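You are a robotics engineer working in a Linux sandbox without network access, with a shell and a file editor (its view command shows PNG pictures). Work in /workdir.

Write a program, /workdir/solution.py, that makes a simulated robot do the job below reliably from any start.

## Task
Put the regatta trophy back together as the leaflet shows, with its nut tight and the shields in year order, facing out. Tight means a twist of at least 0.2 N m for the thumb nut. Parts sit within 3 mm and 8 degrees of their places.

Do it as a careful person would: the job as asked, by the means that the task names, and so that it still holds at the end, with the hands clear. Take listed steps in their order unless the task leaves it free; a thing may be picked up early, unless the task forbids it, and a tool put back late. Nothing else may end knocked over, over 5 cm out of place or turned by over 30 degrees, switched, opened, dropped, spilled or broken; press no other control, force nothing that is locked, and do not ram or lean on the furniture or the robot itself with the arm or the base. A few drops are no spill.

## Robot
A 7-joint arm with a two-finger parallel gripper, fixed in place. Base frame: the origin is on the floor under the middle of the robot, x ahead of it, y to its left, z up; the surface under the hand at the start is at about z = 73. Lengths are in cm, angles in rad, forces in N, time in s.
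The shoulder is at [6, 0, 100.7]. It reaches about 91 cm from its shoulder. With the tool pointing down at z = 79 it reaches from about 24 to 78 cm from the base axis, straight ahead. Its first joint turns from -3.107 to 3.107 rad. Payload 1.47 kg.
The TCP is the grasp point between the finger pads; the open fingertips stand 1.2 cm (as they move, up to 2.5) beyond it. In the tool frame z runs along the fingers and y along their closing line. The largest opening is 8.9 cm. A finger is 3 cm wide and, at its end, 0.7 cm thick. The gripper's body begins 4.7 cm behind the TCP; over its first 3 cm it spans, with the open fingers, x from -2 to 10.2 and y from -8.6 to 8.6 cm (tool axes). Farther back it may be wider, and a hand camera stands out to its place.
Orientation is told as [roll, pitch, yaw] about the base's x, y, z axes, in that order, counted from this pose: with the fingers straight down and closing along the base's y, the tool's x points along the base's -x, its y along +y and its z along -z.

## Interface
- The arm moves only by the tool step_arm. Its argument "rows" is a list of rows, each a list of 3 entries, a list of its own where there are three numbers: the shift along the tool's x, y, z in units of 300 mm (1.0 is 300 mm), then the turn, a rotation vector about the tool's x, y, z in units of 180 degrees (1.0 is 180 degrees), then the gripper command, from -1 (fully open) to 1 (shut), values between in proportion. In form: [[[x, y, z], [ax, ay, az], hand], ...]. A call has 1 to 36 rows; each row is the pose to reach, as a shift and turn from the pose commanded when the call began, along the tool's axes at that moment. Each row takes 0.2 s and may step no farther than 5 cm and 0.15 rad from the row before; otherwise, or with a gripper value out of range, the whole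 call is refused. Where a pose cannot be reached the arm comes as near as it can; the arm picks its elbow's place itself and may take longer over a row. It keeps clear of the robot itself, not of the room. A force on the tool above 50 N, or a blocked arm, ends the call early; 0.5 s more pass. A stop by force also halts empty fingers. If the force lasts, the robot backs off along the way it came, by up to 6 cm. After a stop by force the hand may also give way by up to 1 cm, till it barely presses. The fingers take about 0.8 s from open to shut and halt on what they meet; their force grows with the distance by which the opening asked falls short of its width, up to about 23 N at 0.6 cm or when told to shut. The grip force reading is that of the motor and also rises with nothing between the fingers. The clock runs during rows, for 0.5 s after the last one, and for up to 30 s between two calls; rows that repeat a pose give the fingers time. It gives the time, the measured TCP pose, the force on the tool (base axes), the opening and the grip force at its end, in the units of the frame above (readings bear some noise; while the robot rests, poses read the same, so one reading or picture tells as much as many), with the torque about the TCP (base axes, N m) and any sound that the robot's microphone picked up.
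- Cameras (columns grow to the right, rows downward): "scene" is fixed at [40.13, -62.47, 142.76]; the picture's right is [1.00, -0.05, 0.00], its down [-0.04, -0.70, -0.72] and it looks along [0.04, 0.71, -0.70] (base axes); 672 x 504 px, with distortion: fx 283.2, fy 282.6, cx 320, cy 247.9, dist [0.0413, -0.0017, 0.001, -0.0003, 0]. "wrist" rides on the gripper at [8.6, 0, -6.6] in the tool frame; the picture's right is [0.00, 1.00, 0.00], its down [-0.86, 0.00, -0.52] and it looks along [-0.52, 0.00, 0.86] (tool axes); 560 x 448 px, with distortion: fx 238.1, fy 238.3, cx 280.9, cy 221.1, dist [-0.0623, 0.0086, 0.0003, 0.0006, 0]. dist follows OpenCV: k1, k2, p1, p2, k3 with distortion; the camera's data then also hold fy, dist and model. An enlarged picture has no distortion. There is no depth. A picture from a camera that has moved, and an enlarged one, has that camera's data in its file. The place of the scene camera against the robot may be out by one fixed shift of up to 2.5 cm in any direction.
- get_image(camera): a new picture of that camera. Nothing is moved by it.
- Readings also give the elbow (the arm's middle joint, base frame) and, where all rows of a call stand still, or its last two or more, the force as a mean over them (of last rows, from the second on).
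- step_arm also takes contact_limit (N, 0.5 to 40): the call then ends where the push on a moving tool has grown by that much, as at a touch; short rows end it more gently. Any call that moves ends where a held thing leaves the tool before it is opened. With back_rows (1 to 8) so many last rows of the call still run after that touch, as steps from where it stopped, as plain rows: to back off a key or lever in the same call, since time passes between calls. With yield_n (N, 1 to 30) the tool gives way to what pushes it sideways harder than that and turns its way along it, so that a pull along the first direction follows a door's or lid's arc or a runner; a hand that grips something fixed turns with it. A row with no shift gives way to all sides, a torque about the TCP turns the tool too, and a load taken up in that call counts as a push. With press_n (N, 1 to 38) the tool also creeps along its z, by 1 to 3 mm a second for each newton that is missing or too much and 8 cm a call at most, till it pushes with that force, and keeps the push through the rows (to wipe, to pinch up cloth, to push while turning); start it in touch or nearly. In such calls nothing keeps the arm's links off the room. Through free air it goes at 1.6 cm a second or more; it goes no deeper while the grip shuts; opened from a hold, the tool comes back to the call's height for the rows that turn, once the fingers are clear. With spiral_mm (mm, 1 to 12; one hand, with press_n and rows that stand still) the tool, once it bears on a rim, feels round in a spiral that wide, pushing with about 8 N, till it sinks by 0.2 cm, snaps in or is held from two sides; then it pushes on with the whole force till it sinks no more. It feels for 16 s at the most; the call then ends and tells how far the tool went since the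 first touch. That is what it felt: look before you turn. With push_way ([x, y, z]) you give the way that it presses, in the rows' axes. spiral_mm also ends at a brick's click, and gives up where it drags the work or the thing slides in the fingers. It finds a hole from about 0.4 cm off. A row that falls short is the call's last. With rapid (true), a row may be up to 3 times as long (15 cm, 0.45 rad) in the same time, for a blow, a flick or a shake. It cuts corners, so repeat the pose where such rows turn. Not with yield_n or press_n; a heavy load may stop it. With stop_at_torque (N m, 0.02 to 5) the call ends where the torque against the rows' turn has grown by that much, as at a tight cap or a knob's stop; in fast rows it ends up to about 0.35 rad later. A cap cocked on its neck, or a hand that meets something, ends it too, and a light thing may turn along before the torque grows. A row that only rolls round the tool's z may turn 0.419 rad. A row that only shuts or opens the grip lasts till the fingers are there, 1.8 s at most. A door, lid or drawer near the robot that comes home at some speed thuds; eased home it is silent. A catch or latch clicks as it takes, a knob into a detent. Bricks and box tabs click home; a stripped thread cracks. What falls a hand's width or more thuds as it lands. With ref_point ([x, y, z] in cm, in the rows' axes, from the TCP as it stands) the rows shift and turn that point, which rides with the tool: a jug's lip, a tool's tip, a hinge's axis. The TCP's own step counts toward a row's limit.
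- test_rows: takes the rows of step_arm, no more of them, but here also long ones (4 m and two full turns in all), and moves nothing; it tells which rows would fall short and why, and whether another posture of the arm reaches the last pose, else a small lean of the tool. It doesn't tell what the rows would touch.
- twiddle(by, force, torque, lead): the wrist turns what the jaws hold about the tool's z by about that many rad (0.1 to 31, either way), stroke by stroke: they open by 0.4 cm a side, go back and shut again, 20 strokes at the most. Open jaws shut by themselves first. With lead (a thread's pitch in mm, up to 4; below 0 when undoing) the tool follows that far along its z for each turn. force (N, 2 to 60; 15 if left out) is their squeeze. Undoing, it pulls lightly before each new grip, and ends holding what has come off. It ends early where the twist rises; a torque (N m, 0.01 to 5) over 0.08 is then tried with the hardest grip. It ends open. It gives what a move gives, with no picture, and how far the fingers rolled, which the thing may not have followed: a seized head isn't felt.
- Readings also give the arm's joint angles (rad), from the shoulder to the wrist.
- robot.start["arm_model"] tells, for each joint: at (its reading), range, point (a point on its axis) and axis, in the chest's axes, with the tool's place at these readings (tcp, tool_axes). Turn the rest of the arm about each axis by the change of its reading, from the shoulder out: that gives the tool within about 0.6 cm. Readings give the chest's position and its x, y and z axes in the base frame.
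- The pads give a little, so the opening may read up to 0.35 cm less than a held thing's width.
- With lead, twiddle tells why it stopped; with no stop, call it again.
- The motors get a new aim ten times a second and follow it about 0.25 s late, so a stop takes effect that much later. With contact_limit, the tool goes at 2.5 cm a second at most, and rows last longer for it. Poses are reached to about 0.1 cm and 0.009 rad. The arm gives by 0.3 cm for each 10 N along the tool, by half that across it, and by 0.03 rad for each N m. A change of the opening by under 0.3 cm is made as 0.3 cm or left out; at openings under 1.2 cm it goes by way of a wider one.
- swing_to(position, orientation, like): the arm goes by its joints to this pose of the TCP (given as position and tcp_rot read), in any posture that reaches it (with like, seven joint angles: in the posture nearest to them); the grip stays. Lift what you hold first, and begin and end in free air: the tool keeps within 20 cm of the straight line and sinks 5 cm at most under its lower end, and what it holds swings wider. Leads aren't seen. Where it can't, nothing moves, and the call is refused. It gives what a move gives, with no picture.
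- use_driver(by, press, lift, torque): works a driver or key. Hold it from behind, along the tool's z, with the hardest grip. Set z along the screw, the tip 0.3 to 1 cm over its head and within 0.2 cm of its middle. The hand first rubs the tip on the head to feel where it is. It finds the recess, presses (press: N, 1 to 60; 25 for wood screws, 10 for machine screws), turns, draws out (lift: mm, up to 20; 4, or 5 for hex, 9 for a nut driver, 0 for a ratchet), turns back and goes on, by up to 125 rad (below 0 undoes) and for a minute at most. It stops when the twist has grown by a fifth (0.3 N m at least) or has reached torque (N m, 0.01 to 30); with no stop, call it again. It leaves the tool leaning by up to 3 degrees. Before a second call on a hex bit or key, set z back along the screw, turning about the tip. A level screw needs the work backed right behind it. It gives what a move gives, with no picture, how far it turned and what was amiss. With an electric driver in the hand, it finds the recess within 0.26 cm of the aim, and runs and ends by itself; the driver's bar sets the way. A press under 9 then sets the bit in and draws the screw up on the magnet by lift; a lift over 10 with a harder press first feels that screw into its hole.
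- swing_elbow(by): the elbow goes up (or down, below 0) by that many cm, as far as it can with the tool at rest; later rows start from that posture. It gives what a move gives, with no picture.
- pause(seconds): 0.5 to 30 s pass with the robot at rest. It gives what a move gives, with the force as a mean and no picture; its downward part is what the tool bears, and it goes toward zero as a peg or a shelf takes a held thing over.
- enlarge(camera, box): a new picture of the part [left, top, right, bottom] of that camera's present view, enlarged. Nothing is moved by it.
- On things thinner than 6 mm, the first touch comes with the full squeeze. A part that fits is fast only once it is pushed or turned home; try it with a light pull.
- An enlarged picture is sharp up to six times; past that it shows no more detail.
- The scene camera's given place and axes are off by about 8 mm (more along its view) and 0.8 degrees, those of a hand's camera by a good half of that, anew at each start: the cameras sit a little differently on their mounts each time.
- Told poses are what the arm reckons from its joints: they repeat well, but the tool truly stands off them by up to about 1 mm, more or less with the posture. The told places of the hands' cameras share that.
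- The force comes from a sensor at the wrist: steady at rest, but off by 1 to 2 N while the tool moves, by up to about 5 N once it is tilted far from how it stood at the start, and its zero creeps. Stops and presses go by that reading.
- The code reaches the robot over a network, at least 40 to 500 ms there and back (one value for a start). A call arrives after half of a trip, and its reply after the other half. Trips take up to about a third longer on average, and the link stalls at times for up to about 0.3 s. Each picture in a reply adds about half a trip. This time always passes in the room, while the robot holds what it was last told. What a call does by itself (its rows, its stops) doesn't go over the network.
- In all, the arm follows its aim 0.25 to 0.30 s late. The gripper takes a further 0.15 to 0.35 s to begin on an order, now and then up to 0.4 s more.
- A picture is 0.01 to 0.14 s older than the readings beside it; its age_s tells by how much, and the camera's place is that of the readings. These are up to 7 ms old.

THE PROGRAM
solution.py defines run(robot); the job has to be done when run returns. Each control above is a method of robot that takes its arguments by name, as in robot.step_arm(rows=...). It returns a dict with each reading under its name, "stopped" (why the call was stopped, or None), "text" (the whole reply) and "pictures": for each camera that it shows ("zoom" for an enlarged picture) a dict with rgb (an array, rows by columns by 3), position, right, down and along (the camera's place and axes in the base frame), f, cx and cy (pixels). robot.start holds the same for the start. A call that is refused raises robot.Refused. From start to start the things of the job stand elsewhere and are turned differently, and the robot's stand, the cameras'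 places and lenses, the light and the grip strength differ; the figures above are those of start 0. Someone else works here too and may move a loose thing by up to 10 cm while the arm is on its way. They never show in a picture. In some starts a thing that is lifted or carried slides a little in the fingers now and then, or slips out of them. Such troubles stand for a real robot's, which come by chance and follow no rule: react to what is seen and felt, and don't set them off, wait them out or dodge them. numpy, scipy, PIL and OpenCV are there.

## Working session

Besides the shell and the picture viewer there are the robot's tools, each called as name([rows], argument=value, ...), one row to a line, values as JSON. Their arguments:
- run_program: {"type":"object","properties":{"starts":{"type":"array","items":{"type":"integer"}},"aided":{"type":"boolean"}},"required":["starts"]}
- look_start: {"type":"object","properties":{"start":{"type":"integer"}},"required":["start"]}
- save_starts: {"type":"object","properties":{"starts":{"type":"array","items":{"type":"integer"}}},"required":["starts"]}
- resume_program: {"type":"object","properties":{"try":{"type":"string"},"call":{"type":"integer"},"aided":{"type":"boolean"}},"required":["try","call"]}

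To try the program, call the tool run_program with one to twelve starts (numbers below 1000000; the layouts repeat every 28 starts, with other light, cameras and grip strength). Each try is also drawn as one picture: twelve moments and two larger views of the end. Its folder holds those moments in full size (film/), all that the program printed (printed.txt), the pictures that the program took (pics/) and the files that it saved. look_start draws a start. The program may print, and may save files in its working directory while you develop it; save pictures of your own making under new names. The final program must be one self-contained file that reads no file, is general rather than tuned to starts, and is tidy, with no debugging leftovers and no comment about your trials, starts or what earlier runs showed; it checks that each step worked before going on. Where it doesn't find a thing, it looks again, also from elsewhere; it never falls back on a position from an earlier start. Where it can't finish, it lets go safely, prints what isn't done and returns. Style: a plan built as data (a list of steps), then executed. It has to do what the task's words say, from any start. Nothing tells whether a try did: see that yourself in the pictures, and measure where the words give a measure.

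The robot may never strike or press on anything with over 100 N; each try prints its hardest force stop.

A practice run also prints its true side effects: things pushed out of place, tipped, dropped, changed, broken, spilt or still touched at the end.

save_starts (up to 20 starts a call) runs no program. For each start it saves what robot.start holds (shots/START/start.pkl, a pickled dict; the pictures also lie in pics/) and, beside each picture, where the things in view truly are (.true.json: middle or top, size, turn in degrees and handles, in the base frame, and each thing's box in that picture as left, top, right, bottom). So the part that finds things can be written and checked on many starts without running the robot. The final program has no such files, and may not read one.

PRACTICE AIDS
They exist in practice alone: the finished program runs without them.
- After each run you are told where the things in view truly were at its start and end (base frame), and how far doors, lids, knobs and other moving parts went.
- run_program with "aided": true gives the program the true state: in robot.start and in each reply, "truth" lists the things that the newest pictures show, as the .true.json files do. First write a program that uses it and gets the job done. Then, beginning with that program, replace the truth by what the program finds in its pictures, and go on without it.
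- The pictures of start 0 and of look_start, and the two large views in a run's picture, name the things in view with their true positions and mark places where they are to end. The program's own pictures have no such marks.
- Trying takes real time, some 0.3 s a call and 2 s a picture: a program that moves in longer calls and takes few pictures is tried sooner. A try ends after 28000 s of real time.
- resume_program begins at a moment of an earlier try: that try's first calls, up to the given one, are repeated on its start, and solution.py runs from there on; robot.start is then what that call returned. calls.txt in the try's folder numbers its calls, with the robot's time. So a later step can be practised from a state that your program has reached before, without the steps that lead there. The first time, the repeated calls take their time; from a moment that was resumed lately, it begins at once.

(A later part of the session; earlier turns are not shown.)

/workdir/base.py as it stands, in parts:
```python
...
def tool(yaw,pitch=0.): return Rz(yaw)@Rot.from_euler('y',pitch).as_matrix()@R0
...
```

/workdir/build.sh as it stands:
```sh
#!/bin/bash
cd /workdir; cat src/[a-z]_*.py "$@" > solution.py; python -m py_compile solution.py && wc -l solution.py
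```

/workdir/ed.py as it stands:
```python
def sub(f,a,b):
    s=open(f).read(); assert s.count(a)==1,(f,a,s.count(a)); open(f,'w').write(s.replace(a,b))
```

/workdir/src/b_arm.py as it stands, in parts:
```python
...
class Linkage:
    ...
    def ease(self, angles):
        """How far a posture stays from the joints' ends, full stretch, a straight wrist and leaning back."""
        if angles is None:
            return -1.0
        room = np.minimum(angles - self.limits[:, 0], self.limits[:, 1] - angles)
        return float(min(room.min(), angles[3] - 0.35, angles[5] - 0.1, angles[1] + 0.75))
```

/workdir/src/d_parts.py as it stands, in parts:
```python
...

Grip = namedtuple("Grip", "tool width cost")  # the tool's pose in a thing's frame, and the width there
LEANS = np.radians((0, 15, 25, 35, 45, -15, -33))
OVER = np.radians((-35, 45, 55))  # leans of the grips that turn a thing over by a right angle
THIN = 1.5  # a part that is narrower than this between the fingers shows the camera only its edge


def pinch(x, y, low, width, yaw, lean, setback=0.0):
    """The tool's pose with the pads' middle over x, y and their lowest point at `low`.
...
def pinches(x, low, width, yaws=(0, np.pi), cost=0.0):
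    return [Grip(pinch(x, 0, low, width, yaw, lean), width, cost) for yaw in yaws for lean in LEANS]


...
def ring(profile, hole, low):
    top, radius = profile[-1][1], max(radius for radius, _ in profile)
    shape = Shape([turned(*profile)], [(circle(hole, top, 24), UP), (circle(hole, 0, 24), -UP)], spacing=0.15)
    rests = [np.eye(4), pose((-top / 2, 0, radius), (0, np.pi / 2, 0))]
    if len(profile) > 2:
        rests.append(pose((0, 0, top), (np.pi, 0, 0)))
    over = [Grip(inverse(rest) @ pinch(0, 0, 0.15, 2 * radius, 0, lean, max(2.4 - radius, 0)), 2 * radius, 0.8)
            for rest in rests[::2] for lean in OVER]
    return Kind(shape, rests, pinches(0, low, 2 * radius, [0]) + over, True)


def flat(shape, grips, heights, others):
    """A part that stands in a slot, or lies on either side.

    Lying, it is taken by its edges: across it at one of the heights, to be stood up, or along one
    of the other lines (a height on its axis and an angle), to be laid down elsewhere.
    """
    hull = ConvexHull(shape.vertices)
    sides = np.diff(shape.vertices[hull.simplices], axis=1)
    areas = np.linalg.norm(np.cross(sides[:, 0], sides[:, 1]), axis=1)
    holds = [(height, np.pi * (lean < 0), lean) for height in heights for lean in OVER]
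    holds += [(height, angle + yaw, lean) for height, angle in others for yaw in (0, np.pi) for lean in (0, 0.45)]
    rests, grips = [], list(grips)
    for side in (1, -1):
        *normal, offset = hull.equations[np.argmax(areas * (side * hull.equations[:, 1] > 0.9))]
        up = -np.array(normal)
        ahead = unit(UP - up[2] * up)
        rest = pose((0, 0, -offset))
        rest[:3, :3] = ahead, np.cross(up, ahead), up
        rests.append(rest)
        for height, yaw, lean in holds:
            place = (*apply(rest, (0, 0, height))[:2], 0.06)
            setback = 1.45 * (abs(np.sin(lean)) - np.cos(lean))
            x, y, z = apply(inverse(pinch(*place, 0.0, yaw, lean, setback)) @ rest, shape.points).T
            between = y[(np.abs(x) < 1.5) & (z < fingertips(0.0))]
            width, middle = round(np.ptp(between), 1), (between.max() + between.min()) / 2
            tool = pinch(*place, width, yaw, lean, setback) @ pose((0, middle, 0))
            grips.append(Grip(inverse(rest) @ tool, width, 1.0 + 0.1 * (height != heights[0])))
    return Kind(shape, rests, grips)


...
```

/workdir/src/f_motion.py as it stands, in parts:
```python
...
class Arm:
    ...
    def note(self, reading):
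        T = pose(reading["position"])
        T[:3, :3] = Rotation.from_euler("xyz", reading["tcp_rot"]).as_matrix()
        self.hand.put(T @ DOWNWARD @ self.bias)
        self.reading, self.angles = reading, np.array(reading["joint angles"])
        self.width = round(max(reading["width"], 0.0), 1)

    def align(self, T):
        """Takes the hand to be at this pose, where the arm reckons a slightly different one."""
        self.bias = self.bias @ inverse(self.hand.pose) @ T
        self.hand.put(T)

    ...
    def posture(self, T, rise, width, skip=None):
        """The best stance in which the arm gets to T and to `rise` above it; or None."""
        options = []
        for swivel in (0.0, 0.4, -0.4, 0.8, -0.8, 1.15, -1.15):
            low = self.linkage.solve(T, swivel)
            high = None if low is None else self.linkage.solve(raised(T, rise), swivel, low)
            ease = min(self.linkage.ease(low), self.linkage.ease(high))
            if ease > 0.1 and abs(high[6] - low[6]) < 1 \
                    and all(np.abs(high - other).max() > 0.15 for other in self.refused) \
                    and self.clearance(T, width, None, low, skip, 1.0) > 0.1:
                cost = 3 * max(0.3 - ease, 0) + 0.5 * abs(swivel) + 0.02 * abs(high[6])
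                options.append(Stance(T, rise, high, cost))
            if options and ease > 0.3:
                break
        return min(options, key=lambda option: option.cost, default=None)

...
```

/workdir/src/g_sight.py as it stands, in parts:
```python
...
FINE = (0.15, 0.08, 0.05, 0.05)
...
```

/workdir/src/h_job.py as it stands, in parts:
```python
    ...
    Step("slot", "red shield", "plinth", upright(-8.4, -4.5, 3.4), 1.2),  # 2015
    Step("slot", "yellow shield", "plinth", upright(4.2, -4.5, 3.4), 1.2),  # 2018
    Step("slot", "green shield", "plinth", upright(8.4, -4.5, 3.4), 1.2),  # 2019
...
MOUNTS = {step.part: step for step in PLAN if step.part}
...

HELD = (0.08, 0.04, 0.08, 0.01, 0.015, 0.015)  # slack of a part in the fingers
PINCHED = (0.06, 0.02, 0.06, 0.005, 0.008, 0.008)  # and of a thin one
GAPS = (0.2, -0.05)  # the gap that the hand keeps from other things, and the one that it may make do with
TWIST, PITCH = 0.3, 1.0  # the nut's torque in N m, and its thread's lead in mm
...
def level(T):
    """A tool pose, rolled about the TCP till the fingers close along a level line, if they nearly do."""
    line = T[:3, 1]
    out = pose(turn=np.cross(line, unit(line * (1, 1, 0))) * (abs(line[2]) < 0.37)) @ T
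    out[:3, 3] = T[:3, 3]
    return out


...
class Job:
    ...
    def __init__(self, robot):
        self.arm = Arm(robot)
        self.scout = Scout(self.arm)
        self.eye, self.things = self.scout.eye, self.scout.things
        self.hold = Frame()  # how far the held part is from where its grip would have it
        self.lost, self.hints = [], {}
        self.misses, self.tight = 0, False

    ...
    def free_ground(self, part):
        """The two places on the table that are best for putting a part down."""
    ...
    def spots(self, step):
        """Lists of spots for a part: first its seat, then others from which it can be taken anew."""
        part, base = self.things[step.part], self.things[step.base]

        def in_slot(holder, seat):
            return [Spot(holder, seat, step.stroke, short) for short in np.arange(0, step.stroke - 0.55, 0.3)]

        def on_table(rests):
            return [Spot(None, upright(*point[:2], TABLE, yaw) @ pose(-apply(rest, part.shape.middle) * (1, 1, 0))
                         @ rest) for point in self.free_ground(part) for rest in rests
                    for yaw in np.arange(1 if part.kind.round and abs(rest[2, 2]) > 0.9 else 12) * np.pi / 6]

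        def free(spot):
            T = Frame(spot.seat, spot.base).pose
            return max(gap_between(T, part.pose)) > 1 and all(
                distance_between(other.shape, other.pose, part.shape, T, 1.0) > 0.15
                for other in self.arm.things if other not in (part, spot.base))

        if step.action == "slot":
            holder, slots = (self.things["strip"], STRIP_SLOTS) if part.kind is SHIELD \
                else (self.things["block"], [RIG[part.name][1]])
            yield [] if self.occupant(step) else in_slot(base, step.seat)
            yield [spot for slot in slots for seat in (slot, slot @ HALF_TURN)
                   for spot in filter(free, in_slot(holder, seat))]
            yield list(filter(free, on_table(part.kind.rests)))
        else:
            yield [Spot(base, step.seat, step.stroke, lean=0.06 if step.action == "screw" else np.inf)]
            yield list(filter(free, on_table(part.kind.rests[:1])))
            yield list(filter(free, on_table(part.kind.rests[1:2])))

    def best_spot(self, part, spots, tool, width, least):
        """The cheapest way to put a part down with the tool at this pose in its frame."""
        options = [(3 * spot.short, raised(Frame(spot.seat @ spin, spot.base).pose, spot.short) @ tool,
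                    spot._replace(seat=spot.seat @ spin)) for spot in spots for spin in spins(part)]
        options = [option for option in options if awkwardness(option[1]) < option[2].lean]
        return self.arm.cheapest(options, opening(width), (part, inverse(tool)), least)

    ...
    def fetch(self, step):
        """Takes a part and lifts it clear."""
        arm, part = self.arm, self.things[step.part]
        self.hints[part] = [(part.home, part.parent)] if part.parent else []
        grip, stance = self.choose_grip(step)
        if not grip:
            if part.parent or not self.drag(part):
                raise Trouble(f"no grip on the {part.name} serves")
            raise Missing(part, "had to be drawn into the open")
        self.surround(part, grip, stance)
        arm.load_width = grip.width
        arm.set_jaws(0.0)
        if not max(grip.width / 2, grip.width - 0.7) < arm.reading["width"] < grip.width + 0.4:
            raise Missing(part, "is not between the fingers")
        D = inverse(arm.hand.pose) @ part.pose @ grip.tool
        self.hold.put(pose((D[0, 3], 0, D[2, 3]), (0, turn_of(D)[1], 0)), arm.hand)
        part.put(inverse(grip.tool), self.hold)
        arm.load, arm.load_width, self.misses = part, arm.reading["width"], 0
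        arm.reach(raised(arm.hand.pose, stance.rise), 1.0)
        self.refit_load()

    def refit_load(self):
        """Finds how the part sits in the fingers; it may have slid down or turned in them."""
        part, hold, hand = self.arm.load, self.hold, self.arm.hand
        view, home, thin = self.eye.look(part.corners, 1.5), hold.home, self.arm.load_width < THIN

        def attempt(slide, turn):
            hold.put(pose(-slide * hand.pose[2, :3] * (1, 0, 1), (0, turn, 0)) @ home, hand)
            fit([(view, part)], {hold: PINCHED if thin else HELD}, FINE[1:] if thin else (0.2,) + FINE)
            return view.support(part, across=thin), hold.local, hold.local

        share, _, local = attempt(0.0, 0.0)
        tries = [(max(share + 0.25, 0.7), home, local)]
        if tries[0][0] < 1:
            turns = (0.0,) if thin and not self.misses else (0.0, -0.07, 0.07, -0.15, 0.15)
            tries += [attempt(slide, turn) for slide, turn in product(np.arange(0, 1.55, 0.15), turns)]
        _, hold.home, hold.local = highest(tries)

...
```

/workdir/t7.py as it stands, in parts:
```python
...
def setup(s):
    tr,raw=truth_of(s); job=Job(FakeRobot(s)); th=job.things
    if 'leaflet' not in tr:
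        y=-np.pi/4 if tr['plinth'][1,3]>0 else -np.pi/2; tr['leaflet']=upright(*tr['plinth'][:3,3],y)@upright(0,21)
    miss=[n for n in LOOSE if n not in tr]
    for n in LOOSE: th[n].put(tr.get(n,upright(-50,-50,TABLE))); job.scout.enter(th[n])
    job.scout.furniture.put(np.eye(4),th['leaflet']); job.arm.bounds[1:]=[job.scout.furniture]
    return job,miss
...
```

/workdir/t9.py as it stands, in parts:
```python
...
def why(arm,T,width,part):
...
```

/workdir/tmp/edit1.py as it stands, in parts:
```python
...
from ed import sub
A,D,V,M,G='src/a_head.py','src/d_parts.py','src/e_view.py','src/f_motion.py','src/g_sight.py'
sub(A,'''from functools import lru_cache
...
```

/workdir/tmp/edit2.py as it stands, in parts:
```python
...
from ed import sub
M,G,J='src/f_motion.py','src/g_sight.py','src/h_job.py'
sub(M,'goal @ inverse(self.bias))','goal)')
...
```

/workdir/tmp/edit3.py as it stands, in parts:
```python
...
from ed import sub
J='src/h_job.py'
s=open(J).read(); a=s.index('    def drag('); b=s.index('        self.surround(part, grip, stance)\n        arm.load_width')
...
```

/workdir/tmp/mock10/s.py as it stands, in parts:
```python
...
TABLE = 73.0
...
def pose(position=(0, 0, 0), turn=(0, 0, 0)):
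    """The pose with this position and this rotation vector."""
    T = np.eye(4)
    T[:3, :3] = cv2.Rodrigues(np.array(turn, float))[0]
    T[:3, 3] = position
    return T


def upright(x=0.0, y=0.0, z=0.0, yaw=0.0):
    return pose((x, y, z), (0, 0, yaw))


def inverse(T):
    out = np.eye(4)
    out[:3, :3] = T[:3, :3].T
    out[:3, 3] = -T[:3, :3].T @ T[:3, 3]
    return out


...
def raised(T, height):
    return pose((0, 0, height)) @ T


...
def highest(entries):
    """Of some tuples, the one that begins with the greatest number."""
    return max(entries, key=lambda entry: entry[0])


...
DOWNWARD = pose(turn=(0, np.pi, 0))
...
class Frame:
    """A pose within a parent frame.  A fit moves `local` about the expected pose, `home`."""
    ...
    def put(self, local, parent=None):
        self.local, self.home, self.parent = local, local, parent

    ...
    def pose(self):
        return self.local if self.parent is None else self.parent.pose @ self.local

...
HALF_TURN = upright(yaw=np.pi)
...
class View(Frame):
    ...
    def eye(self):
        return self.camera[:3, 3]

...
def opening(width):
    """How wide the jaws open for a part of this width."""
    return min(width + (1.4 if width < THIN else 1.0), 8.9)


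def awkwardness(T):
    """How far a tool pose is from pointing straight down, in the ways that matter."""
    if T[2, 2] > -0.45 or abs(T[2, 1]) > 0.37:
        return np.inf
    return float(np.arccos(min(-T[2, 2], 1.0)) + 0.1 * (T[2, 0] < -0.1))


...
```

```bash
cd /workdir && sed -n 12,100p tmp/m3.txt | cut -c1-210; sed -n 85,104p tmp/m10.txt | cut -c1-200
```

```text
  010_rank_column c 56 [0.88] [((0.88), 21.7, 62.7, 73.2, (1.0), None), ((0.37), 22.9, 61.3, 73.1, (1.0), None), ((0.14), 30.8, 24.1, 73.1, (1.0), None)]
  011_rank_thumb c 56 [0.85] [((0.87), 30.8, 23.7, 73.1, (1.0), None), ((0.37), 8.2, 41.2, 73.2, (1.0), None), ((0.3), 9.7, 42.4, 73.2, (1.0), None)]
  012_conf_strip c 59 [0.83] 
   face [-11.2   0.    2. ] [(0.0, -1, [0.18, -0.18])]
   face [-5.6 -0.   2. ] [(0.0, -1, [0.0, 0.44])]
   face [0. 0. 2.] [(0.81, -1, [1.13, -0.44])]
   face [ 5.6 -0.   2. ] [(0.0, -1, [-0.3, -0.83])]
   face [11.2 -0.   2. ] [(0.0, -1, [0.38, -1.88])]
  013_conf_strip c 63 [0.94] 
   face [ 0. -0.  2.] [(0.82, -1, [1.13, -0.44]), (0.0, 1, [1.06, -0.41])]
   face [-5.6  0.   2. ] [(0.0, 1, [0.0, 0.44]), (0.38, -1, [0.0, 0.42])]
   face [-11.2  -0.    2. ] [(0.0, 1, [0.18, -0.18]), (0.77, -1, [0.18, -0.18])]
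   face [5.6 0.  2. ] [(0.0, 1, [-0.3, -0.83]), (0.46, -1, [-0.27, -0.78])]
   face [11.2  0.   2. ] [(0.0, 1, [0.38, -1.88]), (0.72, -1, [0.38, -1.63])]
blue shield c 63 t 45 cpu 40
  grip w 0.4 lean 35 cost 0.65 rise 4.5 [ 0.3  0.1  0.   2.5 -1.2  0.5  2. ]
   centre [ 8.73 -0.03 -6.79] bias [-0. -0. -0.]
  014_conf_blue c 71 [0.94, 0.93] [-0.  0.  0.] [ 0.3 -0.2 -0.1]
  015_conf_blue c 74 [0.93, 0.92] [-0. -0.  0.] [ 0.3 -0.4 -0.2]
  016_held_blue c 77 [0.84] [-0.03  0.01  0.03] [ 0.3 -0.1  0.6] w0.38
  spot plinth [ 0.  -4.5  3.4] 1.0 short 0.0 lean 35 cost 0.74 rise 6.0 [ 1.1  0.4  0.   1.9 -0.6  1.2  2.2]
  017_conf_plinth c 82 [0.93] 
  018_held_blue c 85 [0.85] [-0.03  0.01  0.03] [ 0.3 -0.1  0.6] w0.38
  019_conf_plinth c 86 [0.94] 
   inserted [-0.   -0.01 -0.  ] [0, 0, 0]
## seated blue shield [-0.01 -0.04 -0.  ]
  020_conf_blue c 92 [0.96, 0.96] [ 0.   -0.    0.02] [-0.1  0.  -0. ]
white shield c 92 t 65 cpu 42
  grip w 0.4 lean 0 cost 0.02 rise 4.5 [0.1 0.3 0.  2.1 0.  0.7 0.8]
   centre [ 8.73 -0.03 -6.79] bias [ 0. -0.  0.]
  021_conf_white c 101 [0.92, 0.9] [0.01 0.01 0.  ] [ 0.2 -0.2 -0.2]
  022_conf_white c 104 [0.93, 0.92] [ 0.01 -0.01 -0.  ] [-0.  -0.3 -0.1]
  023_held_white c 107 [0.83] [-0.02 -0.    0.01] [ 0.  -0.1  0.2] w0.39
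  spot plinth [-4.2 -4.5  3.4] 1.0 short 0.0 lean 0 cost 0.04 rise 4.5 [ 0.9  0.3  0.   2.1 -0.   0.8  1.7]
  024_conf_plinth c 113 [0.94] 
  025_held_white c 116 [0.83] [-0.02 -0.    0.02] [ 0.  -0.1  0.2] w0.39
  026_conf_plinth c 117 [0.95] 
   inserted [-0.   -0.    0.01] [0, 0, 0]
## seated white shield [-0.01 -0.01  0.02]
  027_conf_white c 123 [0.97, 0.96] [0.04 0.01 0.05] [ 0.2 -0.2 -0.1]
red shield c 123 t 87 cpu 44
  grip w 0.4 lean -1 cost 0.04 rise 4.5 [0.3 0.1 0.  2.4 0.  0.7 0.9]
   centre [ 8.73 -0.03 -6.79] bias [ 0. -0. -0.]
  028_conf_red c 131 [0.93, 0.95] [ 0.   -0.    0.01] [-0.4  0.3 -0.2]
  029_conf_red c 134 [0.89, 0.93] [ 0.03 -0.    0.02] [-0.5  0.2 -0.1]
  030_held_red c 137 [0.83] [-0.04 -0.    0.03] [-0.  -0.1  0.2] w0.39
  spot plinth [-8.4 -4.5  3.4] 1.0 short 0.0 lean 0 cost 0.03 rise 4.5 [ 1.   0.3  0.   2.   0.   0.8 -1.3]
## dropped ('drop', 'red shield', 0) [46.697 20.193 73.2  ]
    swing_to c 138 [np.float64(45.91), np.float64(12.36), np.float64(88.7)] [0, 0, 0] w 0  the held thing left the tool 
the red shield has slipped out of the fingers; trying again
  031_rank_red c 147 [0.77] [(0.77, 46.7, 20.2, 73.2, (-0.0), None), (0.77, 46.7, 20.2, 73.2, (-0.0), None), (0.46, 47.8, 18.5, 73.2, (-0.0), None)]
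  032_rank_red c 156 [0.8] [(0.8, 46.7, 20.2, 73.2, (-0.0), None), (0.8, 46.7, 20.2, 73.2, (-0.0), None), (0.27, 47.9, 18.5, 73.2, (-0.0), None)]
   face [46.7 20.2 73.2] [(0.88, 1, [1.14, -0.46]), (0.86, 1, [1.14, -0.46])]
  single_out red shield True [46.7 20.2 73.2] [ 0. -1. -0.]
red shield c 156 t 111 cpu 50
  grip w 4.4 lean 0 cost 0.47 rise 9.0 [0.4 0.1 0.  2.3 0.  0.7 0. ]
  033_conf_red c 161 [0.82] 
    step_arm c 164 [np.float64(47.12), np.float64(19.29), np.float64(75.2)] [0, 0, 0] w 5.4  force 
  034_conf_red c 166 [0.84] 
  035_held_red c 169 [0.83] [-0.11 -0.02  0.14] [ 0.1 -0.9  0.1] w4.4
  spot None [ 8.  54.9 73.2] -0.0 short 0.0 lean 1 cost 0.02 rise 4.5 [ 1.5  0.5  0.   1.9 -0.   0.7 -0.1]
  036_held_red c 175 [0.84] [-0.11 -0.02  0.15] [ 0.1 -0.9  0. ] w4.4
    step_arm c 176 [np.float64(8.99), np.float64(55.02), np.float64(75.47)] [0, 0, 0] w 4.4  force 
## put down red shield [ 8.  55.1 73.2] [-0.02 -1.   -0.  ] 0.0
  037_conf_red c 179 [0.87] 
red shield c 179 t 128 cpu 52
  grip w 3.4 lean 45 cost 0.83 rise 4.5 [ 1.2  0.7  0.   1.6  0.8  1.3 -2.4]
  038_conf_red c 186 [0.88] 
    step_arm c 188 [np.float64(11.18), np.float64(55.06), np.float64(75.58)] [0, 0, 0] w 4.4  force 
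  039_conf_red c 190 [0.92] 
  040_held_red c 193 [0.91] [-0.01 -0.    0.01] [-0.1  0.  -0.1] w3.41
  spot strip [-11.2   0.    2. ] 1.0 short 0.0 lean -45 cost 0.9 rise 4.5 [-0.1  0.2  0.   2.4  1.5  0.7  0.8]
  041_conf_strip c 199 [0.95] 
  042_held_red c 202 [0.93] [-0.   -0.    0.01] [-0.1 -0.  -0. ] w3.41
  043_conf_strip c 203 [0.84] 
   inserted [-0.04 -0.04  0.26] [0, 0, 0]
## seated red shield [-0.06 -0.11  0.36]
  044_conf_red c 209 [0.96, 0.95] [ 0.01  0.05 -0.02] [ 0.7 -0.1 -0.1]
red shield c 209 t 150 cpu 54
  grip w 0.4 lean 0 cost 0.02 rise 4.5 [ 0.1  0.3  0.   2.1 -0.   0.7  0.8]
   centre [ 8.73 -0.03 -6.79] bias [-0. -0. -0.]
  045_conf_red c 217 [0.95, 0.9] [0.02 0.   0.  ] [ 0.3 -0.3 -0.2]
  046_conf_red c 220 [0.94, 0.93] [ 0.01  0.   -0.  ] [ 0.3 -0.2 -0.1]
  047_held_red c 224 [0.82] [ 0.05 -0.    0.07] [0.  0.  0.2] w0.39 home [-0.27  0.   -0.34] [ 0.  -0.1  0. ]
  spot plinth [-8.4 -4.5  3.4] 1.0 short 0.0 lean 0 cost 0.04 rise 4.5 [ 1.   0.3  0.   2.1 -0.   0.8  1.8]
  048_conf_plinth c 230 [0.94] 
the hand did not get there: None; trying again
red shield c 246 t 181 cpu 56
the red shield can be put nowhere; trying again
## seated green shield [ 0.06 -0.03 -0.28]
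  048_conf_green c 221 [0.95, 0.77] [0.03 0.01 0.03] [ 0.2 -0.3 -0. ]
  049_conf_plinth c 225 [0.91] 
   face [-8.4 -4.5  3.4] [(0.66, -1, [1.12, -0.46])]
   face [-4.2 -4.5  3.4] [(1.01, -1, [0.18, -0.17])]
   face [ 0.  -4.5  3.4] [(0.6, -1, [0.0, 0.44])]
   face [ 4.2 -4.5  3.4] [(0.94, -1, [0.37, -1.81])]
   face [ 8.4 -4.5  3.4] [(0.68, -1, [-0.3, -0.82])]
round tier c 225 t 160 cpu 46
  grip w 5.8 lean 45 cost 0.83 rise 4.5 [ 0.3  0.3  0.   2.3 -1.2  0.9  2.4]
  050_conf_round c 232 [0.82] 
  051_conf_round c 235 [0.78] 
the round tier has shifted; trying again
round tier c 236 t 168 cpu 51
  grip w 5.8 lean 45 cost 0.83 rise 4.5 [ 0.3  0.3  0.   2.3 -1.2  0.9  2.4]
  052_conf_round c 241 [0.82] 
    step_arm c 243 [np.float64(50.04), np.float64(1.89), np.float64(75.26)] [0, 0, 0] w 6.8  force 
  053_MISS_round c 245 [0.0] 
the round tier is not where it was; trying again
    step_arm c 260 [np.float64(67.21), np.float64(-96.86), np.float64(75.28)] [0, 0, 0] w 6.8  force 
```

```bash
cd /workdir && python - <<'E'
from ed import sub
M='src/f_motion.py'
sub(M,'''        self.hand.put(T @ DOWNWARD @ self.bias)
''','''        self.told = T @ DOWNWARD
        self.hand.put(self.told @ self.bias)
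''')
sub(M,'''self.bias = self.bias @ inverse(self.hand.pose) @ T''','''self.bias = inverse(self.told) @ T''')
E
./build.sh dev_log.py && (python mock.py 3 "[('drop','red shield',0),('drop','mainsail',1)]" > tmp/m3.txt 2>&1 & python mock.py 10 "[('drop','rudder',0),('drop','jib',1)]" > tmp/m10.txt 2>&1; wait); grep -n "trying\|MISS\|Stop\|Not done\|together\|END\|##\|Traceback\|Error\|drag" tmp/m3.txt tmp/m10.txt | grep -v seated | cut -c1-200
```

```text
1826 solution.py
tmp/m3.txt:59:## dropped ('drop', 'red shield', 0) [46.697 20.193 73.2  ]
tmp/m3.txt:61:the red shield has slipped out of the fingers; trying again
tmp/m3.txt:75:## put down red shield [ 8.  55.1 73.2] [-0.02 -1.   -0.  ] 0.0
tmp/m3.txt:228:## dropped ('drop', 'mainsail', 1) [65.539 24.789 73.407]
tmp/m3.txt:230:the mainsail has slipped out of the fingers; trying again
tmp/m3.txt:243:## put down mainsail [ 1.6 44.6 73.5] [-0.02  1.   -0.01] 0.0
tmp/m3.txt:254:## put down mainsail [ 7.9 56.7 73.4] [-0.02  1.   -0.01] 0.0
tmp/m3.txt:265:## put down mainsail [ 7.9 56.7 73.4] [-0.02  1.   -0.01] 0.0
tmp/m3.txt:276:## put down mainsail [ 7.9 56.7 73.4] [-0.02  1.   -0.01] 0.0
tmp/m3.txt:287:## put down mainsail [ 7.9 56.7 73.4] [-0.02  1.   -0.01] 0.0
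tmp/m3.txt:298:## put down mainsail [ 7.9 56.7 73.4] [-0.02  1.   -0.01] 0.0
tmp/m3.txt:309:## put down mainsail [ 7.9 56.7 73.4] [-0.02  1.   -0.01] 0.0
tmp/m3.txt:320:## put down mainsail [ 7.9 56.7 73.4] [-0.02  1.   -0.01] 0.0
tmp/m3.txt:331:## put down mainsail [ 7.9 56.7 73.4] [-0.02  1.   -0.01] 0.0
tmp/m3.txt:333:Stopping: too many attempts to slot the mainsail have failed.
tmp/m3.txt:334:Not done: mainsail, jib.
tmp/m3.txt:341:END c 717 t 509 cpu 141
tmp/m3.txt:343:## WRONG mainsail
tmp/m3.txt:344:## WRONG jib
tmp/m10.txt:173:## dropped ('drop', 'rudder', 0) [ 46.711 -48.047  73.634]
tmp/m10.txt:175:the rudder has slipped out of the fingers; trying again
tmp/m10.txt:188:## put down rudder [56.   9.7 73.6] [ 0.15 -0.98  0.09] 0.0
tmp/m10.txt:199:## put down rudder [56.   9.7 73.6] [ 0.15 -0.98  0.09] 0.0
tmp/m10.txt:210:## put down rudder [56.   9.7 73.7] [ 0.15 -0.98  0.09] 0.0
tmp/m10.txt:221:## put down rudder [56.   9.7 73.7] [ 0.15 -0.98  0.09] 0.0
tmp/m10.txt:232:## put down rudder [56.   9.7 73.7] [ 0.15 -0.98  0.09] 0.0
tmp/m10.txt:243:## put down rudder [56.   9.7 73.7] [ 0.15 -0.98  0.09] 0.0
tmp/m10.txt:254:## put down rudder [56.   9.7 73.7] [ 0.15 -0.98  0.09] 0.0
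tmp/m10.txt:265:## put down rudder [56.   9.7 73.7] [ 0.15 -0.98  0.09] 0.0
tmp/m10.txt:276:## put down rudder [56.   9.7 73.6] [ 0.15 -0.98  0.09] 0.0
tmp/m10.txt:278:Stopping: too many attempts to slot the rudder have failed.
tmp/m10.txt:279:Not done: rudder, mainsail, jib.
tmp/m10.txt:286:END c 610 t 433 cpu 116
tmp/m10.txt:288:## WRONG rudder
tmp/m10.txt:289:## WRONG mainsail
tmp/m10.txt:290:## WRONG jib
```

```bash
cd /workdir && cat > t16.py <<'E'
from t9 import *
s=int(sys.argv[1]); name=sys.argv[2]; job,_=setup(s)
for step in MOUNTS.values():
    part=job.things[step.part]; base=job.things[step.base]
    if step.part==name: break
    part.put(step.seat,base)
holder=part.parent; slot=part.local
part.put(upright(*job.free_ground(part)[0][:2],TABLE,0.5)@part.kind.rests[0])
for i,g in enumerate(part.kind.grips):
    if g.cost<1 or awkwardness(g.tool)==np.inf: continue
    print(i,g.width,'up-lean',lean if 0 else round(np.degrees(np.arccos(-g.tool[2,2]))),'roll',round(g.tool[2,1],2),'| pick',why(job.arm,level(part.pose@g.tool),opening(g.width),part)[:70])
    for nm,T in (('seat',base.pose@step.seat),('slot',holder.pose@slot),('half',holder.pose@slot@HALF_TURN)):
        print('     ',nm,' || '.join(why(job.arm,raised(T,h)@g.tool,opening(g.width),part).split(' ease')[0][:60] for h in (0,step.stroke-0.6)))
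E
python t16.py 10 rudder; python t16.py 3 mainsail
```

```text
14 4.7 up-lean 50 roll -0.0 | pick ease1.01(el1.36 wr1.49 cl0.6) ease1.00(el1.35 wr1.57 cl0.6)
      seat F:hull-0.7 || ease-1.00
      slot F:block-0.8 || ease-1.00
      half G:mainsail-1.9 G:jib-0.6 F:block-1.0 F:mainsail-0.6 F:jib-0. || G:mainsail-1.0 F:mainsail-0.4 F:jib-0.7
15 4.7 up-lean 40 roll 0.0 | pick G:furniture-0.1 ease0.47(el0.98 wr1.85 cl-0.1) ease0.48(el0.98 wr1.91 
      seat F:hull-0.5 || ease-1.00
      slot F:block-0.5 || ease-1.00
      half G:mainsail-1.8 G:jib-0.5 F:block-0.6 F:mainsail-0.1 F:jib-0. || G:mainsail-0.8 F:mainsail0.1 F:jib-0.7
16 4.7 up-lean 30 roll 0.0 | pick G:furniture-1.2 ease-1.00 ease-1.00
      seat F:hull-0.2 || ease-1.00
      slot F:block-0.2 || ease-1.00
      half G:mainsail-1.3 G:jib-0.3 F:block-0.2 F:jib-0.5 || G:mainsail-0.1 F:jib-0.3
18 4.7 up-lean 60 roll 0.0 | pick ease0.54(el1.60 wr1.31 cl0.5) ease0.51(el1.59 wr1.38 cl3.0)
      seat G:furniture-2.0 G:leaflet-0.5 F:hull-0.9 || G:leaflet-1.0
      slot F:block-1.0 || ease-1.00
      half G:leaflet-0.8 G:mainsail-1.6 G:jib-0.6 F:block-1.3 F:mainsai || G:leaflet-0.5 G:mainsail-1.2 F:mainsail-0.2 F:jib-0.7
22 1.6 up-lean 60 roll 0.0 | pick ease0.56(el1.74 wr1.24 cl0.4) ease0.52(el1.73 wr1.31 cl3.0)
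      seat G:furniture-3.2 G:leaflet-0.5 F:hull-1.1 || G:furniture-2.1 G:leaflet-1.0 F:hull-1.0
      slot F:block-2.0 || F:block-0.9
      half G:leaflet-0.9 G:block-1.9 G:mainsail-1.3 G:jib-0.6 F:block-2 || G:leaflet-0.8 G:mainsail-1.3 G:jib0.2 F:block-1.4 F:mainsail
29 4.7 up-lean 50 roll -0.0 | pick awk
      seat F:hull-0.7 || ease-0.54(el2.56 wr-0.44 cl1.8)
      slot G:leaflet-0.6 G:mainsail-1.4 G:jib-0.9 F:block-1.0 F:mainsai || G:mainsail-0.7 F:mainsail-0.7 F:jib-0.1
      half F:block-0.8 || ease-1.00
30 4.7 up-lean 40 roll 0.0 | pick awk
      seat F:hull-0.5 || ease-0.05(el2.32 wr0.05 cl2.1)
      slot G:mainsail-2.0 G:jib-0.5 F:block-0.6 F:mainsail-0.7 || G:mainsail-0.6 F:mainsail-0.3
      half F:block-0.5 || ease-1.00
31 4.7 up-lean 30 roll 0.0 | pick awk
      seat F:hull-0.2 || ease0.13(el2.32 wr0.23 cl2.3)
      slot G:mainsail-1.8 G:jib0.1 F:block-0.2 F:mainsail-0.3 || G:mainsail-0.4 F:mainsail-0.5
      half F:block-0.2 || ease-1.00
33 4.7 up-lean 60 roll 0.0 | pick awk
      seat F:hull-0.9 || ease-0.86(el2.59 wr-0.76 cl1.6)
      slot G:leaflet-3.0 G:mainsail-0.9 G:jib-1.1 F:block-1.3 F:mainsai || G:furniture0.0 G:leaflet-1.9 G:mainsail-0.7 G:jib-0.1 F:main
      half F:block-1.0 || ease-1.00
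37 1.6 up-lean 60 roll 0.0 | pick awk
      seat F:hull-1.1 || F:hull-1.0
      slot G:leaflet-2.8 G:block-1.9 G:mainsail-0.8 G:jib-1.3 F:block-2 || G:furniture-0.0 G:leaflet-2.7 G:mainsail-0.6 G:jib-1.5 F:blo
      half F:block-2.0 || F:block-0.9
14 6.3 up-lean 56 roll -0.0 | pick ease1.19(el1.56 wr1.29 cl0.6) ease1.21(el1.56 wr1.36 cl3.0)
      seat ease-0.68(el2.66 wr-0.58 cl2.6) || ease0.03(el2.30 wr0.13 cl3.0)
      slot ease0.58(el2.29 wr0.68 cl2.1) || ease0.54(el2.30 wr0.64 cl2.0)
      half G:furniture-2.3 G:leaflet-0.5 || G:furniture-1.7 G:leaflet-0.5 F:hull-0.2
15 6.2 up-lean 46 roll 0.0 | pick ease0.83(el1.37 wr1.43 cl0.6) ease0.83(el1.38 wr1.48 cl3.0)
      seat ease-0.15(el2.31 wr-0.05 cl3.0) || ease-0.11(el2.37 wr-0.01 cl3.0)
      slot ease0.42(el2.23 wr0.52 cl1.6) || ease0.38(el2.24 wr0.48 cl2.0)
      half G:leaflet-0.5 || G:leaflet-0.1 F:hull-0.2
16 6.2 up-lean 36 roll 0.0 | pick ease0.78(el1.13 wr1.64 cl0.6) ease0.81(el1.16 wr1.68 cl3.0)
      seat ease0.03(el2.45 wr0.13 cl3.0) || ease0.09(el2.43 wr0.19 cl3.0)
      slot ease0.35(el2.19 wr0.45 cl1.6) || ease0.33(el2.20 wr0.43 cl2.7)
      half F:hull0.1 || F:hull-0.2
17 8.4 up-lean 56 roll -0.0 | pick ease1.20(el1.74 wr1.30 cl0.6) ease1.26(el1.75 wr1.36 cl3.0)
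      seat F:hull-0.0 || ease-0.77(el2.64 wr-0.67 cl0.8)
      slot F:block-0.3 || ease0.68(el2.26 wr0.78 cl1.3)
      half G:furniture-1.3 G:leaflet-0.5 F:block-0.0 || G:furniture-1.7 G:leaflet-0.5
18 8.4 up-lean 46 roll 0.0 | pick ease0.83(el1.62 wr1.28 cl0.6) ease0.82(el1.63 wr1.34 cl3.0)
      seat ease-0.49(el2.59 wr-0.39 cl0.4) || ease-0.44(el2.59 wr-0.34 cl1.0)
      slot F:block0.1 || ease0.50(el2.20 wr0.60 cl1.7)
      half G:leaflet-0.8 || G:leaflet-1.4
19 8.4 up-lean 36 roll 0.0 | pick ease0.80(el1.44 wr1.46 cl0.5) ease0.80(el1.47 wr1.51 cl3.0)
      seat ease-0.02(el2.37 wr0.08 cl0.4) || ease-0.04(el2.42 wr0.06 cl1.3)
      slot ease0.45(el2.14 wr0.55 cl0.5) || ease0.42(el2.15 wr0.52 cl2.1)
      half G:leaflet-0.5 || G:leaflet-0.5 F:hull0.1
28 6.3 up-lean 56 roll -0.0 | pick awk
      seat ease-1.00 || ease-1.00
      slot G:furniture-2.5 G:leaflet-2.0 || G:furniture-1.9 G:leaflet-1.6
      half ease0.53(el2.35 wr0.63 cl0.4) || F:hull-0.1
29 6.2 up-lean 46 roll -0.0 | pick awk
      seat ease-1.00 || ease-1.00
      slot G:leaflet-0.5 || G:leaflet-0.4
      half ease0.35(el2.29 wr0.45 cl0.2) || F:hull-0.1
30 6.2 up-lean 36 roll -0.0 | pick awk
      seat ease-1.00 || ease-1.00
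      slot ease-1.00 || ease-1.00
      half F:hull0.1 || F:hull-0.1
31 8.4 up-lean 56 roll -0.0 | pick awk
      seat G:leaflet-0.5 F:hull-0.0 || ease-1.00
      slot G:furniture-1.4 G:leaflet-3.5 F:block-0.1 || G:furniture-1.7 G:leaflet-3.1
      half F:block-0.1 || F:rudder0.1
32 8.4 up-lean 46 roll -0.0 | pick awk
      seat ease-1.00 || ease-1.00
      slot G:furniture-0.0 G:leaflet-1.0 || G:furniture-0.0 G:leaflet-1.3
      half ease0.45(el2.27 wr0.55 cl0.3) || F:rudder-0.0 F:hull0.1
33 8.4 up-lean 36 roll -0.0 | pick awk
      seat ease-1.00 || ease-1.00
      slot G:leaflet-0.8 || G:leaflet-0.6
      half G:hull0.1 || G:hull-0.0 F:rudder-0.2 F:hull-0.3
```

```bash
cd /workdir && python - <<'E'
from ed import sub
sub('src/b_arm.py','angles[5] - 0.1,','abs(angles[5]) - 0.1,')
sub('src/f_motion.py','''            if ease > 0.1 and abs(high[6] - low[6]) < 1 \\
''','''            if ease > 0.1 and abs(high[6] - low[6]) < 1 and high[5] * low[5] > 0 \\
''')
sub('src/f_motion.py','''0.5 * abs(swivel) + 0.02 * abs(high[6])''','''0.5 * abs(swivel) + 0.02 * abs(high[6]) + 0.3 * (high[5] < 0)''')
sub('src/h_job.py','''            yield [spot for slot in slots for seat in (slot, slot @ HALF_TURN)
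                   for spot in filter(free, in_slot(holder, seat))]
''','''            stands = [(holder, slot @ turn) for slot in slots for turn in (np.eye(4), HALF_TURN)]
            for others in (stands, [(base, step.seat @ HALF_TURN)]):
                yield [spot for stand in others for spot in filter(free, in_slot(*stand))]
''')
E
cat > t17.py <<'E'
from t7 import *
for s in range(int(sys.argv[1]),28,2):
    job,miss=setup(s); out=[]; t0=time.time()
    for step in MOUNTS.values():
        part=job.things[step.part]; base=job.things[step.base]
        if step.action=='slot' and step.part not in ('white shield','yellow shield','red shield'):
            word=step.part[:3]+':'
            for rest in part.kind.rests:
                part.put(upright(*job.free_ground(part)[0][:2],TABLE,0.5)@rest); best='-'
                gs=[g for g in part.kind.grips if g.cost>=1 and awkwardness(part.pose@g.tool)<9]
                for k,spots in enumerate(list(job.spots(step))[:3]):
                    for least in GAPS:
                        r=[job.best_spot(part,spots,g.tool,g.width,least) for g in gs]; r=[x for x in r if x[1]]
                        if r and best=='-': x=highest([(-a,b,c) for a,b,c in r]); best=f'{k}'+'t'*(least<0)+('n' if x[1].angles[5]<0 else '')+(f'^{x[2].short:.1f}' if x[2].short else '')
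                    if best!='-': break
                word+=best+','
            out.append(word.ljust(18))
        part.put(step.seat,base)
    print(s,' '.join(out),round(time.time()-t0),flush=True)
E
(python t17.py 0 > tmp/a.txt & python t17.py 1 > tmp/b.txt; wait); sort -n tmp/a.txt tmp/b.txt
```

```text
0 blu:0n,1,          gre:1,1,           rud:0^0.6,1^0.6,   mai:1n,1^1.2,      jib:1,1,           18
1 blu:1,1,           gre:1,1,           rud:1^0.6,0^0.6,   mai:1,0,           jib:1,1,           14
2 blu:0,1,           gre:1,1,           rud:0^0.6,0^0.6,   mai:0,1n,          jib:1,1n,          22
3 blu:0n,1,          gre:1,1,           rud:0^0.6,1^0.6,   mai:1,1t,          jib:1,1,           19
4 blu:1,1,           gre:1,1,           rud:0^0.6,0^0.6,   mai:0,0,           jib:1,1,           14
5 blu:0,1,           gre:1,1,           rud:0^0.6,1^0.6,   mai:0n,1,          jib:1n,1n,         18
6 blu:0,1,           gre:1,1,           rud:0n^0.9,0^0.6,  mai:0,1,           jib:1,1,           16
7 blu:0n,1,          gre:1,1,           rud:0n^0.9,0^0.6,  mai:0,1,           jib:1,1,           23
8 blu:0,1,           gre:1,1,           rud:0^0.6,1^0.6,   mai:0,1,           jib:-,-,           13
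9 blu:0,1^0.3,       gre:1,1,           rud:0n^1.5,0^0.6,  mai:0,1n^1.2,      jib:1,1,           24
10 blu:1,1,           gre:1,1,           rud:2^0.6,0^0.6,   mai:1,0,           jib:-,-,           16
11 blu:0n,1,          gre:1,1,           rud:0^0.6,0^0.6,   mai:0,1,           jib:1,1,           22
12 blu:0,1,           gre:1,1,           rud:0^0.6,0^0.6,   mai:0,1,           jib:1,1,           27
13 blu:0n,1,          gre:1,1,           rud:0^0.6,1^0.6,   mai:1,1n,          jib:1,1,           22
14 blu:0n,1,          gre:1,1,           rud:0^0.6,0^0.6,   mai:0^0.3,1,       jib:1,1,           16
15 blu:0n,1,          gre:1,1,           rud:0^0.6,0^0.6,   mai:1,0,           jib:1,1,           19
16 blu:0,1,           gre:1,1,           rud:0^0.6,1^0.6,   mai:0n,1,          jib:1,1,           15
17 blu:0,1n,          gre:1,1,           rud:0^0.6,1^0.6,   mai:0,1,           jib:1,1,           13
18 blu:1,1,           gre:1,1,           rud:1^0.6,0^0.6,   mai:1,0,           jib:1,1,           11
19 blu:0,1,           gre:1,1,           rud:0^0.6,1^0.6,   mai:0n,1,          jib:1,1,           16
20 blu:0,1,           gre:1,1,           rud:0^0.6,1^0.6,   mai:0n,1,          jib:1,1,           15
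21 blu:1,1,           gre:1,1,           rud:1^0.6,0^0.6,   mai:1,1,           jib:1,1,           14
22 blu:0,1,           gre:1,1,           rud:0^0.6,1^0.6,   mai:0,2,           jib:1,1n,          23
23 blu:0,1,           gre:1,1,           rud:0^0.6,0^0.6,   mai:0,0,           jib:1,1,           11
24 blu:0,2,           gre:1,1,           rud:0n^0.9,0^0.6,  mai:0,1,           jib:1,1,           19
25 blu:0,1,           gre:1,1,           rud:0n^0.9,0^0.6,  mai:0,1,           jib:1n,1n,         17
26 blu:0,1,           gre:1,1,           rud:0n^1.5,0^0.6,  mai:0,1n,          jib:1,1,           26
27 blu:0,1,           gre:1,1,           rud:0^0.6,1^0.6,   mai:0n^0.3,1,      jib:1,1,           16
```

```bash
cd /workdir && ./build.sh dev_log.py && (python mock.py 3 "[('drop','red shield',0),('drop','mainsail',1)]" > tmp/m3.txt 2>&1 & python mock.py 10 "[('move','plinth',22,(-4,-5)),('drop','rudder',0),('drop','mainsail',1)]" > tmp/m10.txt 2>&1; wait); grep -n "trying\|MISS\|Stop\|Not done\|together\|END\|##\|Traceback\|Error\|drag" tmp/m3.txt tmp/m10.txt | grep -v "seated.*shield" | cut -c1-200
```

```text
1827 solution.py
tmp/m3.txt:59:## dropped ('drop', 'red shield', 0) [46.697 20.193 73.2  ]
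tmp/m3.txt:61:the red shield has slipped out of the fingers; trying again
tmp/m3.txt:75:## put down red shield [ 8.  55.1 73.2] [-0.02 -1.   -0.  ] 0.0
tmp/m3.txt:145:## seated round tier [0.   0.01 0.01]
tmp/m3.txt:157:## seated bell foot [ 0.    0.01 -0.  ]
tmp/m3.txt:169:## seated column [-0.    0.01  0.01]
tmp/m3.txt:181:## seated sea disc [-0.02  0.    0.02]
tmp/m3.txt:193:## seated hull [ 0.01 -0.    0.02]
tmp/m3.txt:205:## seated thumb nut [0.   0.01 0.7 ]
tmp/m3.txt:219:## seated rudder [ 0.01 -0.    0.02]
tmp/m3.txt:228:## dropped ('drop', 'mainsail', 1) [65.539 24.789 73.407]
tmp/m3.txt:230:the mainsail has slipped out of the fingers; trying again
tmp/m3.txt:243:## put down mainsail [ 1.6 44.6 73.5] [-0.02  1.   -0.01] 0.0
tmp/m3.txt:254:## put down mainsail [ 7.9 56.7 73.4] [-0.02  1.   -0.01] 0.0
tmp/m3.txt:265:## put down mainsail [ 7.9 56.7 73.4] [-0.02  1.   -0.01] 0.0
tmp/m3.txt:276:## put down mainsail [ 7.9 56.7 73.4] [-0.02  1.   -0.01] 0.0
tmp/m3.txt:287:## put down mainsail [ 7.9 56.7 73.4] [-0.02  1.   -0.01] 0.0
tmp/m3.txt:298:## put down mainsail [ 7.9 56.7 73.4] [-0.02  1.   -0.01] 0.0
tmp/m3.txt:309:## put down mainsail [ 7.9 56.7 73.4] [-0.02  1.   -0.01] 0.0
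tmp/m3.txt:320:## put down mainsail [ 7.9 56.7 73.4] [-0.02  1.   -0.01] 0.0
tmp/m3.txt:331:## put down mainsail [ 7.9 56.7 73.4] [-0.02  1.   -0.01] 0.0
tmp/m3.txt:333:Stopping: too many attempts to slot the mainsail have failed.
tmp/m3.txt:334:Not done: mainsail, jib.
tmp/m3.txt:341:END c 717 t 509 cpu 160
tmp/m3.txt:343:## WRONG mainsail
tmp/m3.txt:344:## WRONG jib
tmp/m10.txt:4:## moved ('move', 'plinth', 22, (-4, -5))
tmp/m10.txt:6:the pictures of the plinth do not agree; trying again
tmp/m10.txt:108:## seated round tier [-0.    0.01  0.02]
tmp/m10.txt:120:## seated bell foot [-0.01  0.01  0.01]
tmp/m10.txt:124:no free way for the arm; trying again
tmp/m10.txt:135:## seated column [-0.01 -0.    0.01]
tmp/m10.txt:147:## seated sea disc [ 0.01 -0.01  0.04]
tmp/m10.txt:159:## seated hull [ 0.01 -0.    0.03]
tmp/m10.txt:171:## seated thumb nut [-0.02 -0.03  0.7 ]
tmp/m10.txt:181:## dropped ('drop', 'rudder', 0) [ 46.707 -48.053  73.634]
tmp/m10.txt:183:the rudder has slipped out of the fingers; trying again
tmp/m10.txt:196:## put down rudder [56.   9.8 73.6] [ 0.15 -0.98  0.09] 0.0
tmp/m10.txt:209:## seated rudder [-0.    0.05  0.62]
tmp/m10.txt:218:## dropped ('drop', 'mainsail', 1) [ 49.15  -52.653  73.407]
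tmp/m10.txt:220:the mainsail has slipped out of the fingers; trying again
tmp/m10.txt:230:the mainsail is not between the fingers; trying again
tmp/m10.txt:231:## put down mainsail [ 49.  -52.6  73.4] [-0.03  1.   -0.01] 0.0
tmp/m10.txt:241:the mainsail is not between the fingers; trying again
tmp/m10.txt:242:## put down mainsail [ 48.8 -52.5  73.4] [-0.03  1.   -0.01] 0.0
tmp/m10.txt:252:the mainsail is not between the fingers; trying again
tmp/m10.txt:253:## put down mainsail [ 48.6 -52.4  73.4] [-0.03  1.   -0.01] 0.0
tmp/m10.txt:263:the mainsail is not between the fingers; trying again
tmp/m10.txt:264:## put down mainsail [ 48.4 -52.3  73.4] [-0.03  1.   -0.01] 0.0
tmp/m10.txt:274:the mainsail is not between the fingers; trying again
tmp/m10.txt:275:## put down mainsail [ 48.2 -52.2  73.4] [-0.03  1.   -0.01] 0.0
tmp/m10.txt:285:the mainsail is not between the fingers; trying again
tmp/m10.txt:286:## put down mainsail [ 48.1 -52.1  73.4] [-0.03  1.   -0.01] 0.0
tmp/m10.txt:296:the mainsail is not between the fingers; trying again
tmp/m10.txt:297:## put down mainsail [ 47.9 -52.   73.4] [-0.03  1.   -0.01] 0.0
tmp/m10.txt:307:the mainsail is not between the fingers; trying again
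tmp/m10.txt:308:## put down mainsail [ 47.7 -51.9  73.4] [-0.03  1.   -0.01] 0.0
tmp/m10.txt:321:## put down mainsail [49.8  4.5 73.5] [-0.02  1.   -0.01] 0.0
tmp/m10.txt:323:Stopping: too many attempts to slot the mainsail have failed.
tmp/m10.txt:324:Not done: mainsail, jib.
tmp/m10.txt:331:END c 842 t 612 cpu 217
tmp/m10.txt:333:## WRONG mainsail
tmp/m10.txt:334:## WRONG jib
```

```bash
cd /workdir && python - <<'E'
from ed import sub
D,J,G='src/d_parts.py','src/h_job.py','src/g_sight.py'
sub(D,'''Grip = namedtuple("Grip", "tool width cost")  # the tool's pose in a thing's frame, and the width there
''','''# A grip is the tool's pose in a thing's frame and the width there.  Its slack tells how far the
# thing is likely to be off in the fingers, along and about the tool's three axes.
Grip = namedtuple("Grip", "tool width cost slack")
BY_FACES = (0.06, 0.02, 0.06, 0.005, 0.008, 0.008)
BY_SIDES = (0.08, 0.04, 0.08, 0.01, 0.015, 0.015)
BY_EDGES = (0.2, 0.2, 0.2, 0.04, 0.04, 0.04)
''')
sub(D,'''THIN = 1.5  # a part that is narrower than this between the fingers shows the camera only its edge
''','''THIN = 1.2  # a part that is narrower than this between the fingers shows the camera only its edge
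''')
sub(D,'''    return [Grip(pinch(x, 0, low, width, yaw, lean), width, cost) for yaw in yaws for lean in LEANS]''',
'''    return [Grip(pinch(x, 0, low, width, yaw, lean), width, cost, BY_FACES if width < THIN else BY_SIDES)
            for yaw in yaws for lean in LEANS]''')
sub(D,'''max(2.4 - radius, 0)), 2 * radius, 0.8)
            for rest in rests[::2] for lean in OVER]''','''max(2.4 - radius, 0)),
                 2 * radius, 0.8, BY_SIDES) for rest in rests[::2] for lean in OVER]''')
sub(D,'''1.0 + 0.1 * (height != heights[0])))''','''1.0 + 0.1 * (height != heights[0]), BY_EDGES))''')
sub(J,'''HELD = (0.08, 0.04, 0.08, 0.01, 0.015, 0.015)  # slack of a part in the fingers
PINCHED = (0.06, 0.02, 0.06, 0.005, 0.008, 0.008)  # and of a thin one
''','')
sub(J,'''        self.hold = Frame()  # how far the held part is from where its grip would have it
''','''        self.grip, self.hold = None, Frame()  # the hold is how far the part is from where the grip would have it
''')
sub(J,'''        if not max(grip.width / 2, grip.width - 0.7) < arm.reading["width"] < grip.width + 0.4:''',
'''        if abs(arm.reading["width"] - grip.width) > min(0.3 * grip.width + 0.15, 0.8):''')
sub(J,'''        arm.load, arm.load_width, self.misses = part, arm.reading["width"], 0
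''','''        arm.load, arm.load_width, self.grip, self.misses = part, arm.reading["width"], grip, 0
''')
sub(J,'''hold.home, self.arm.load_width < THIN''','''hold.home, self.grip.width < THIN''')
sub(J,'''{hold: PINCHED if thin else HELD}, FINE[1:] if thin else (0.2,) + FINE)''','''{hold: self.grip.slack}, FINE[1:] if thin else (2.5 * self.grip.slack[0],) + FINE)''')
E
grep -h "held" runs/017_start*/printed.txt | awk '{split($1,a,"_"); for(i=1;i<=NF;i++) if($i ~ /^w[0-9]/) print a[3], $i}' | sort | uniq -c | awk '{printf "%s %s(%s)  ", $2,$3,$1} END {print ""}'
```

```text
bell w4.27(3)  bell w4.32(5)  bell w4.36(1)  bell w4.37(3)  bell w4.6(3)  blue w0.38(3)  blue w0.39(9)  blue w0.4(4)  column w2.42(3)  column w2.47(3)  column w2.55(3)  column w2.56(3)  column w2.59(3)  green w0.38(3)  green w0.39(9)  green w0.4(3)  hull w5.51(6)  hull w5.55(3)  hull w5.56(3)  hull w5.58(3)  jib w0.27(3)  jib w0.28(6)  jib w0.29(6)  mainsail w0.27(3)  mainsail w0.28(6)  mainsail w0.29(3)  mainsail w0.52(3)  red w0.38(3)  red w0.39(9)  red w0.4(3)  round w5.35(3)  round w5.45(3)  round w5.49(2)  round w5.51(1)  round w5.56(2)  round w5.64(1)  round w5.77(2)  round w5.81(1)  rudder w0.99(6)  rudder w1.0(3)  rudder w1.01(6)  sea w4.84(6)  sea w4.89(3)  sea w4.99(3)  sea w5.0(3)  thumb w2.47(2)  thumb w2.48(5)  thumb w2.52(2)  thumb w2.59(2)  thumb w2.6(3)  thumb w2.62(1)  thumb w2.65(3)  thumb w2.68(3)  white w0.38(3)  white w0.39(14)  white w0.4(3)  yellow w0.38(3)  yellow w0.39(9)  yellow w0.4(3)  
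```

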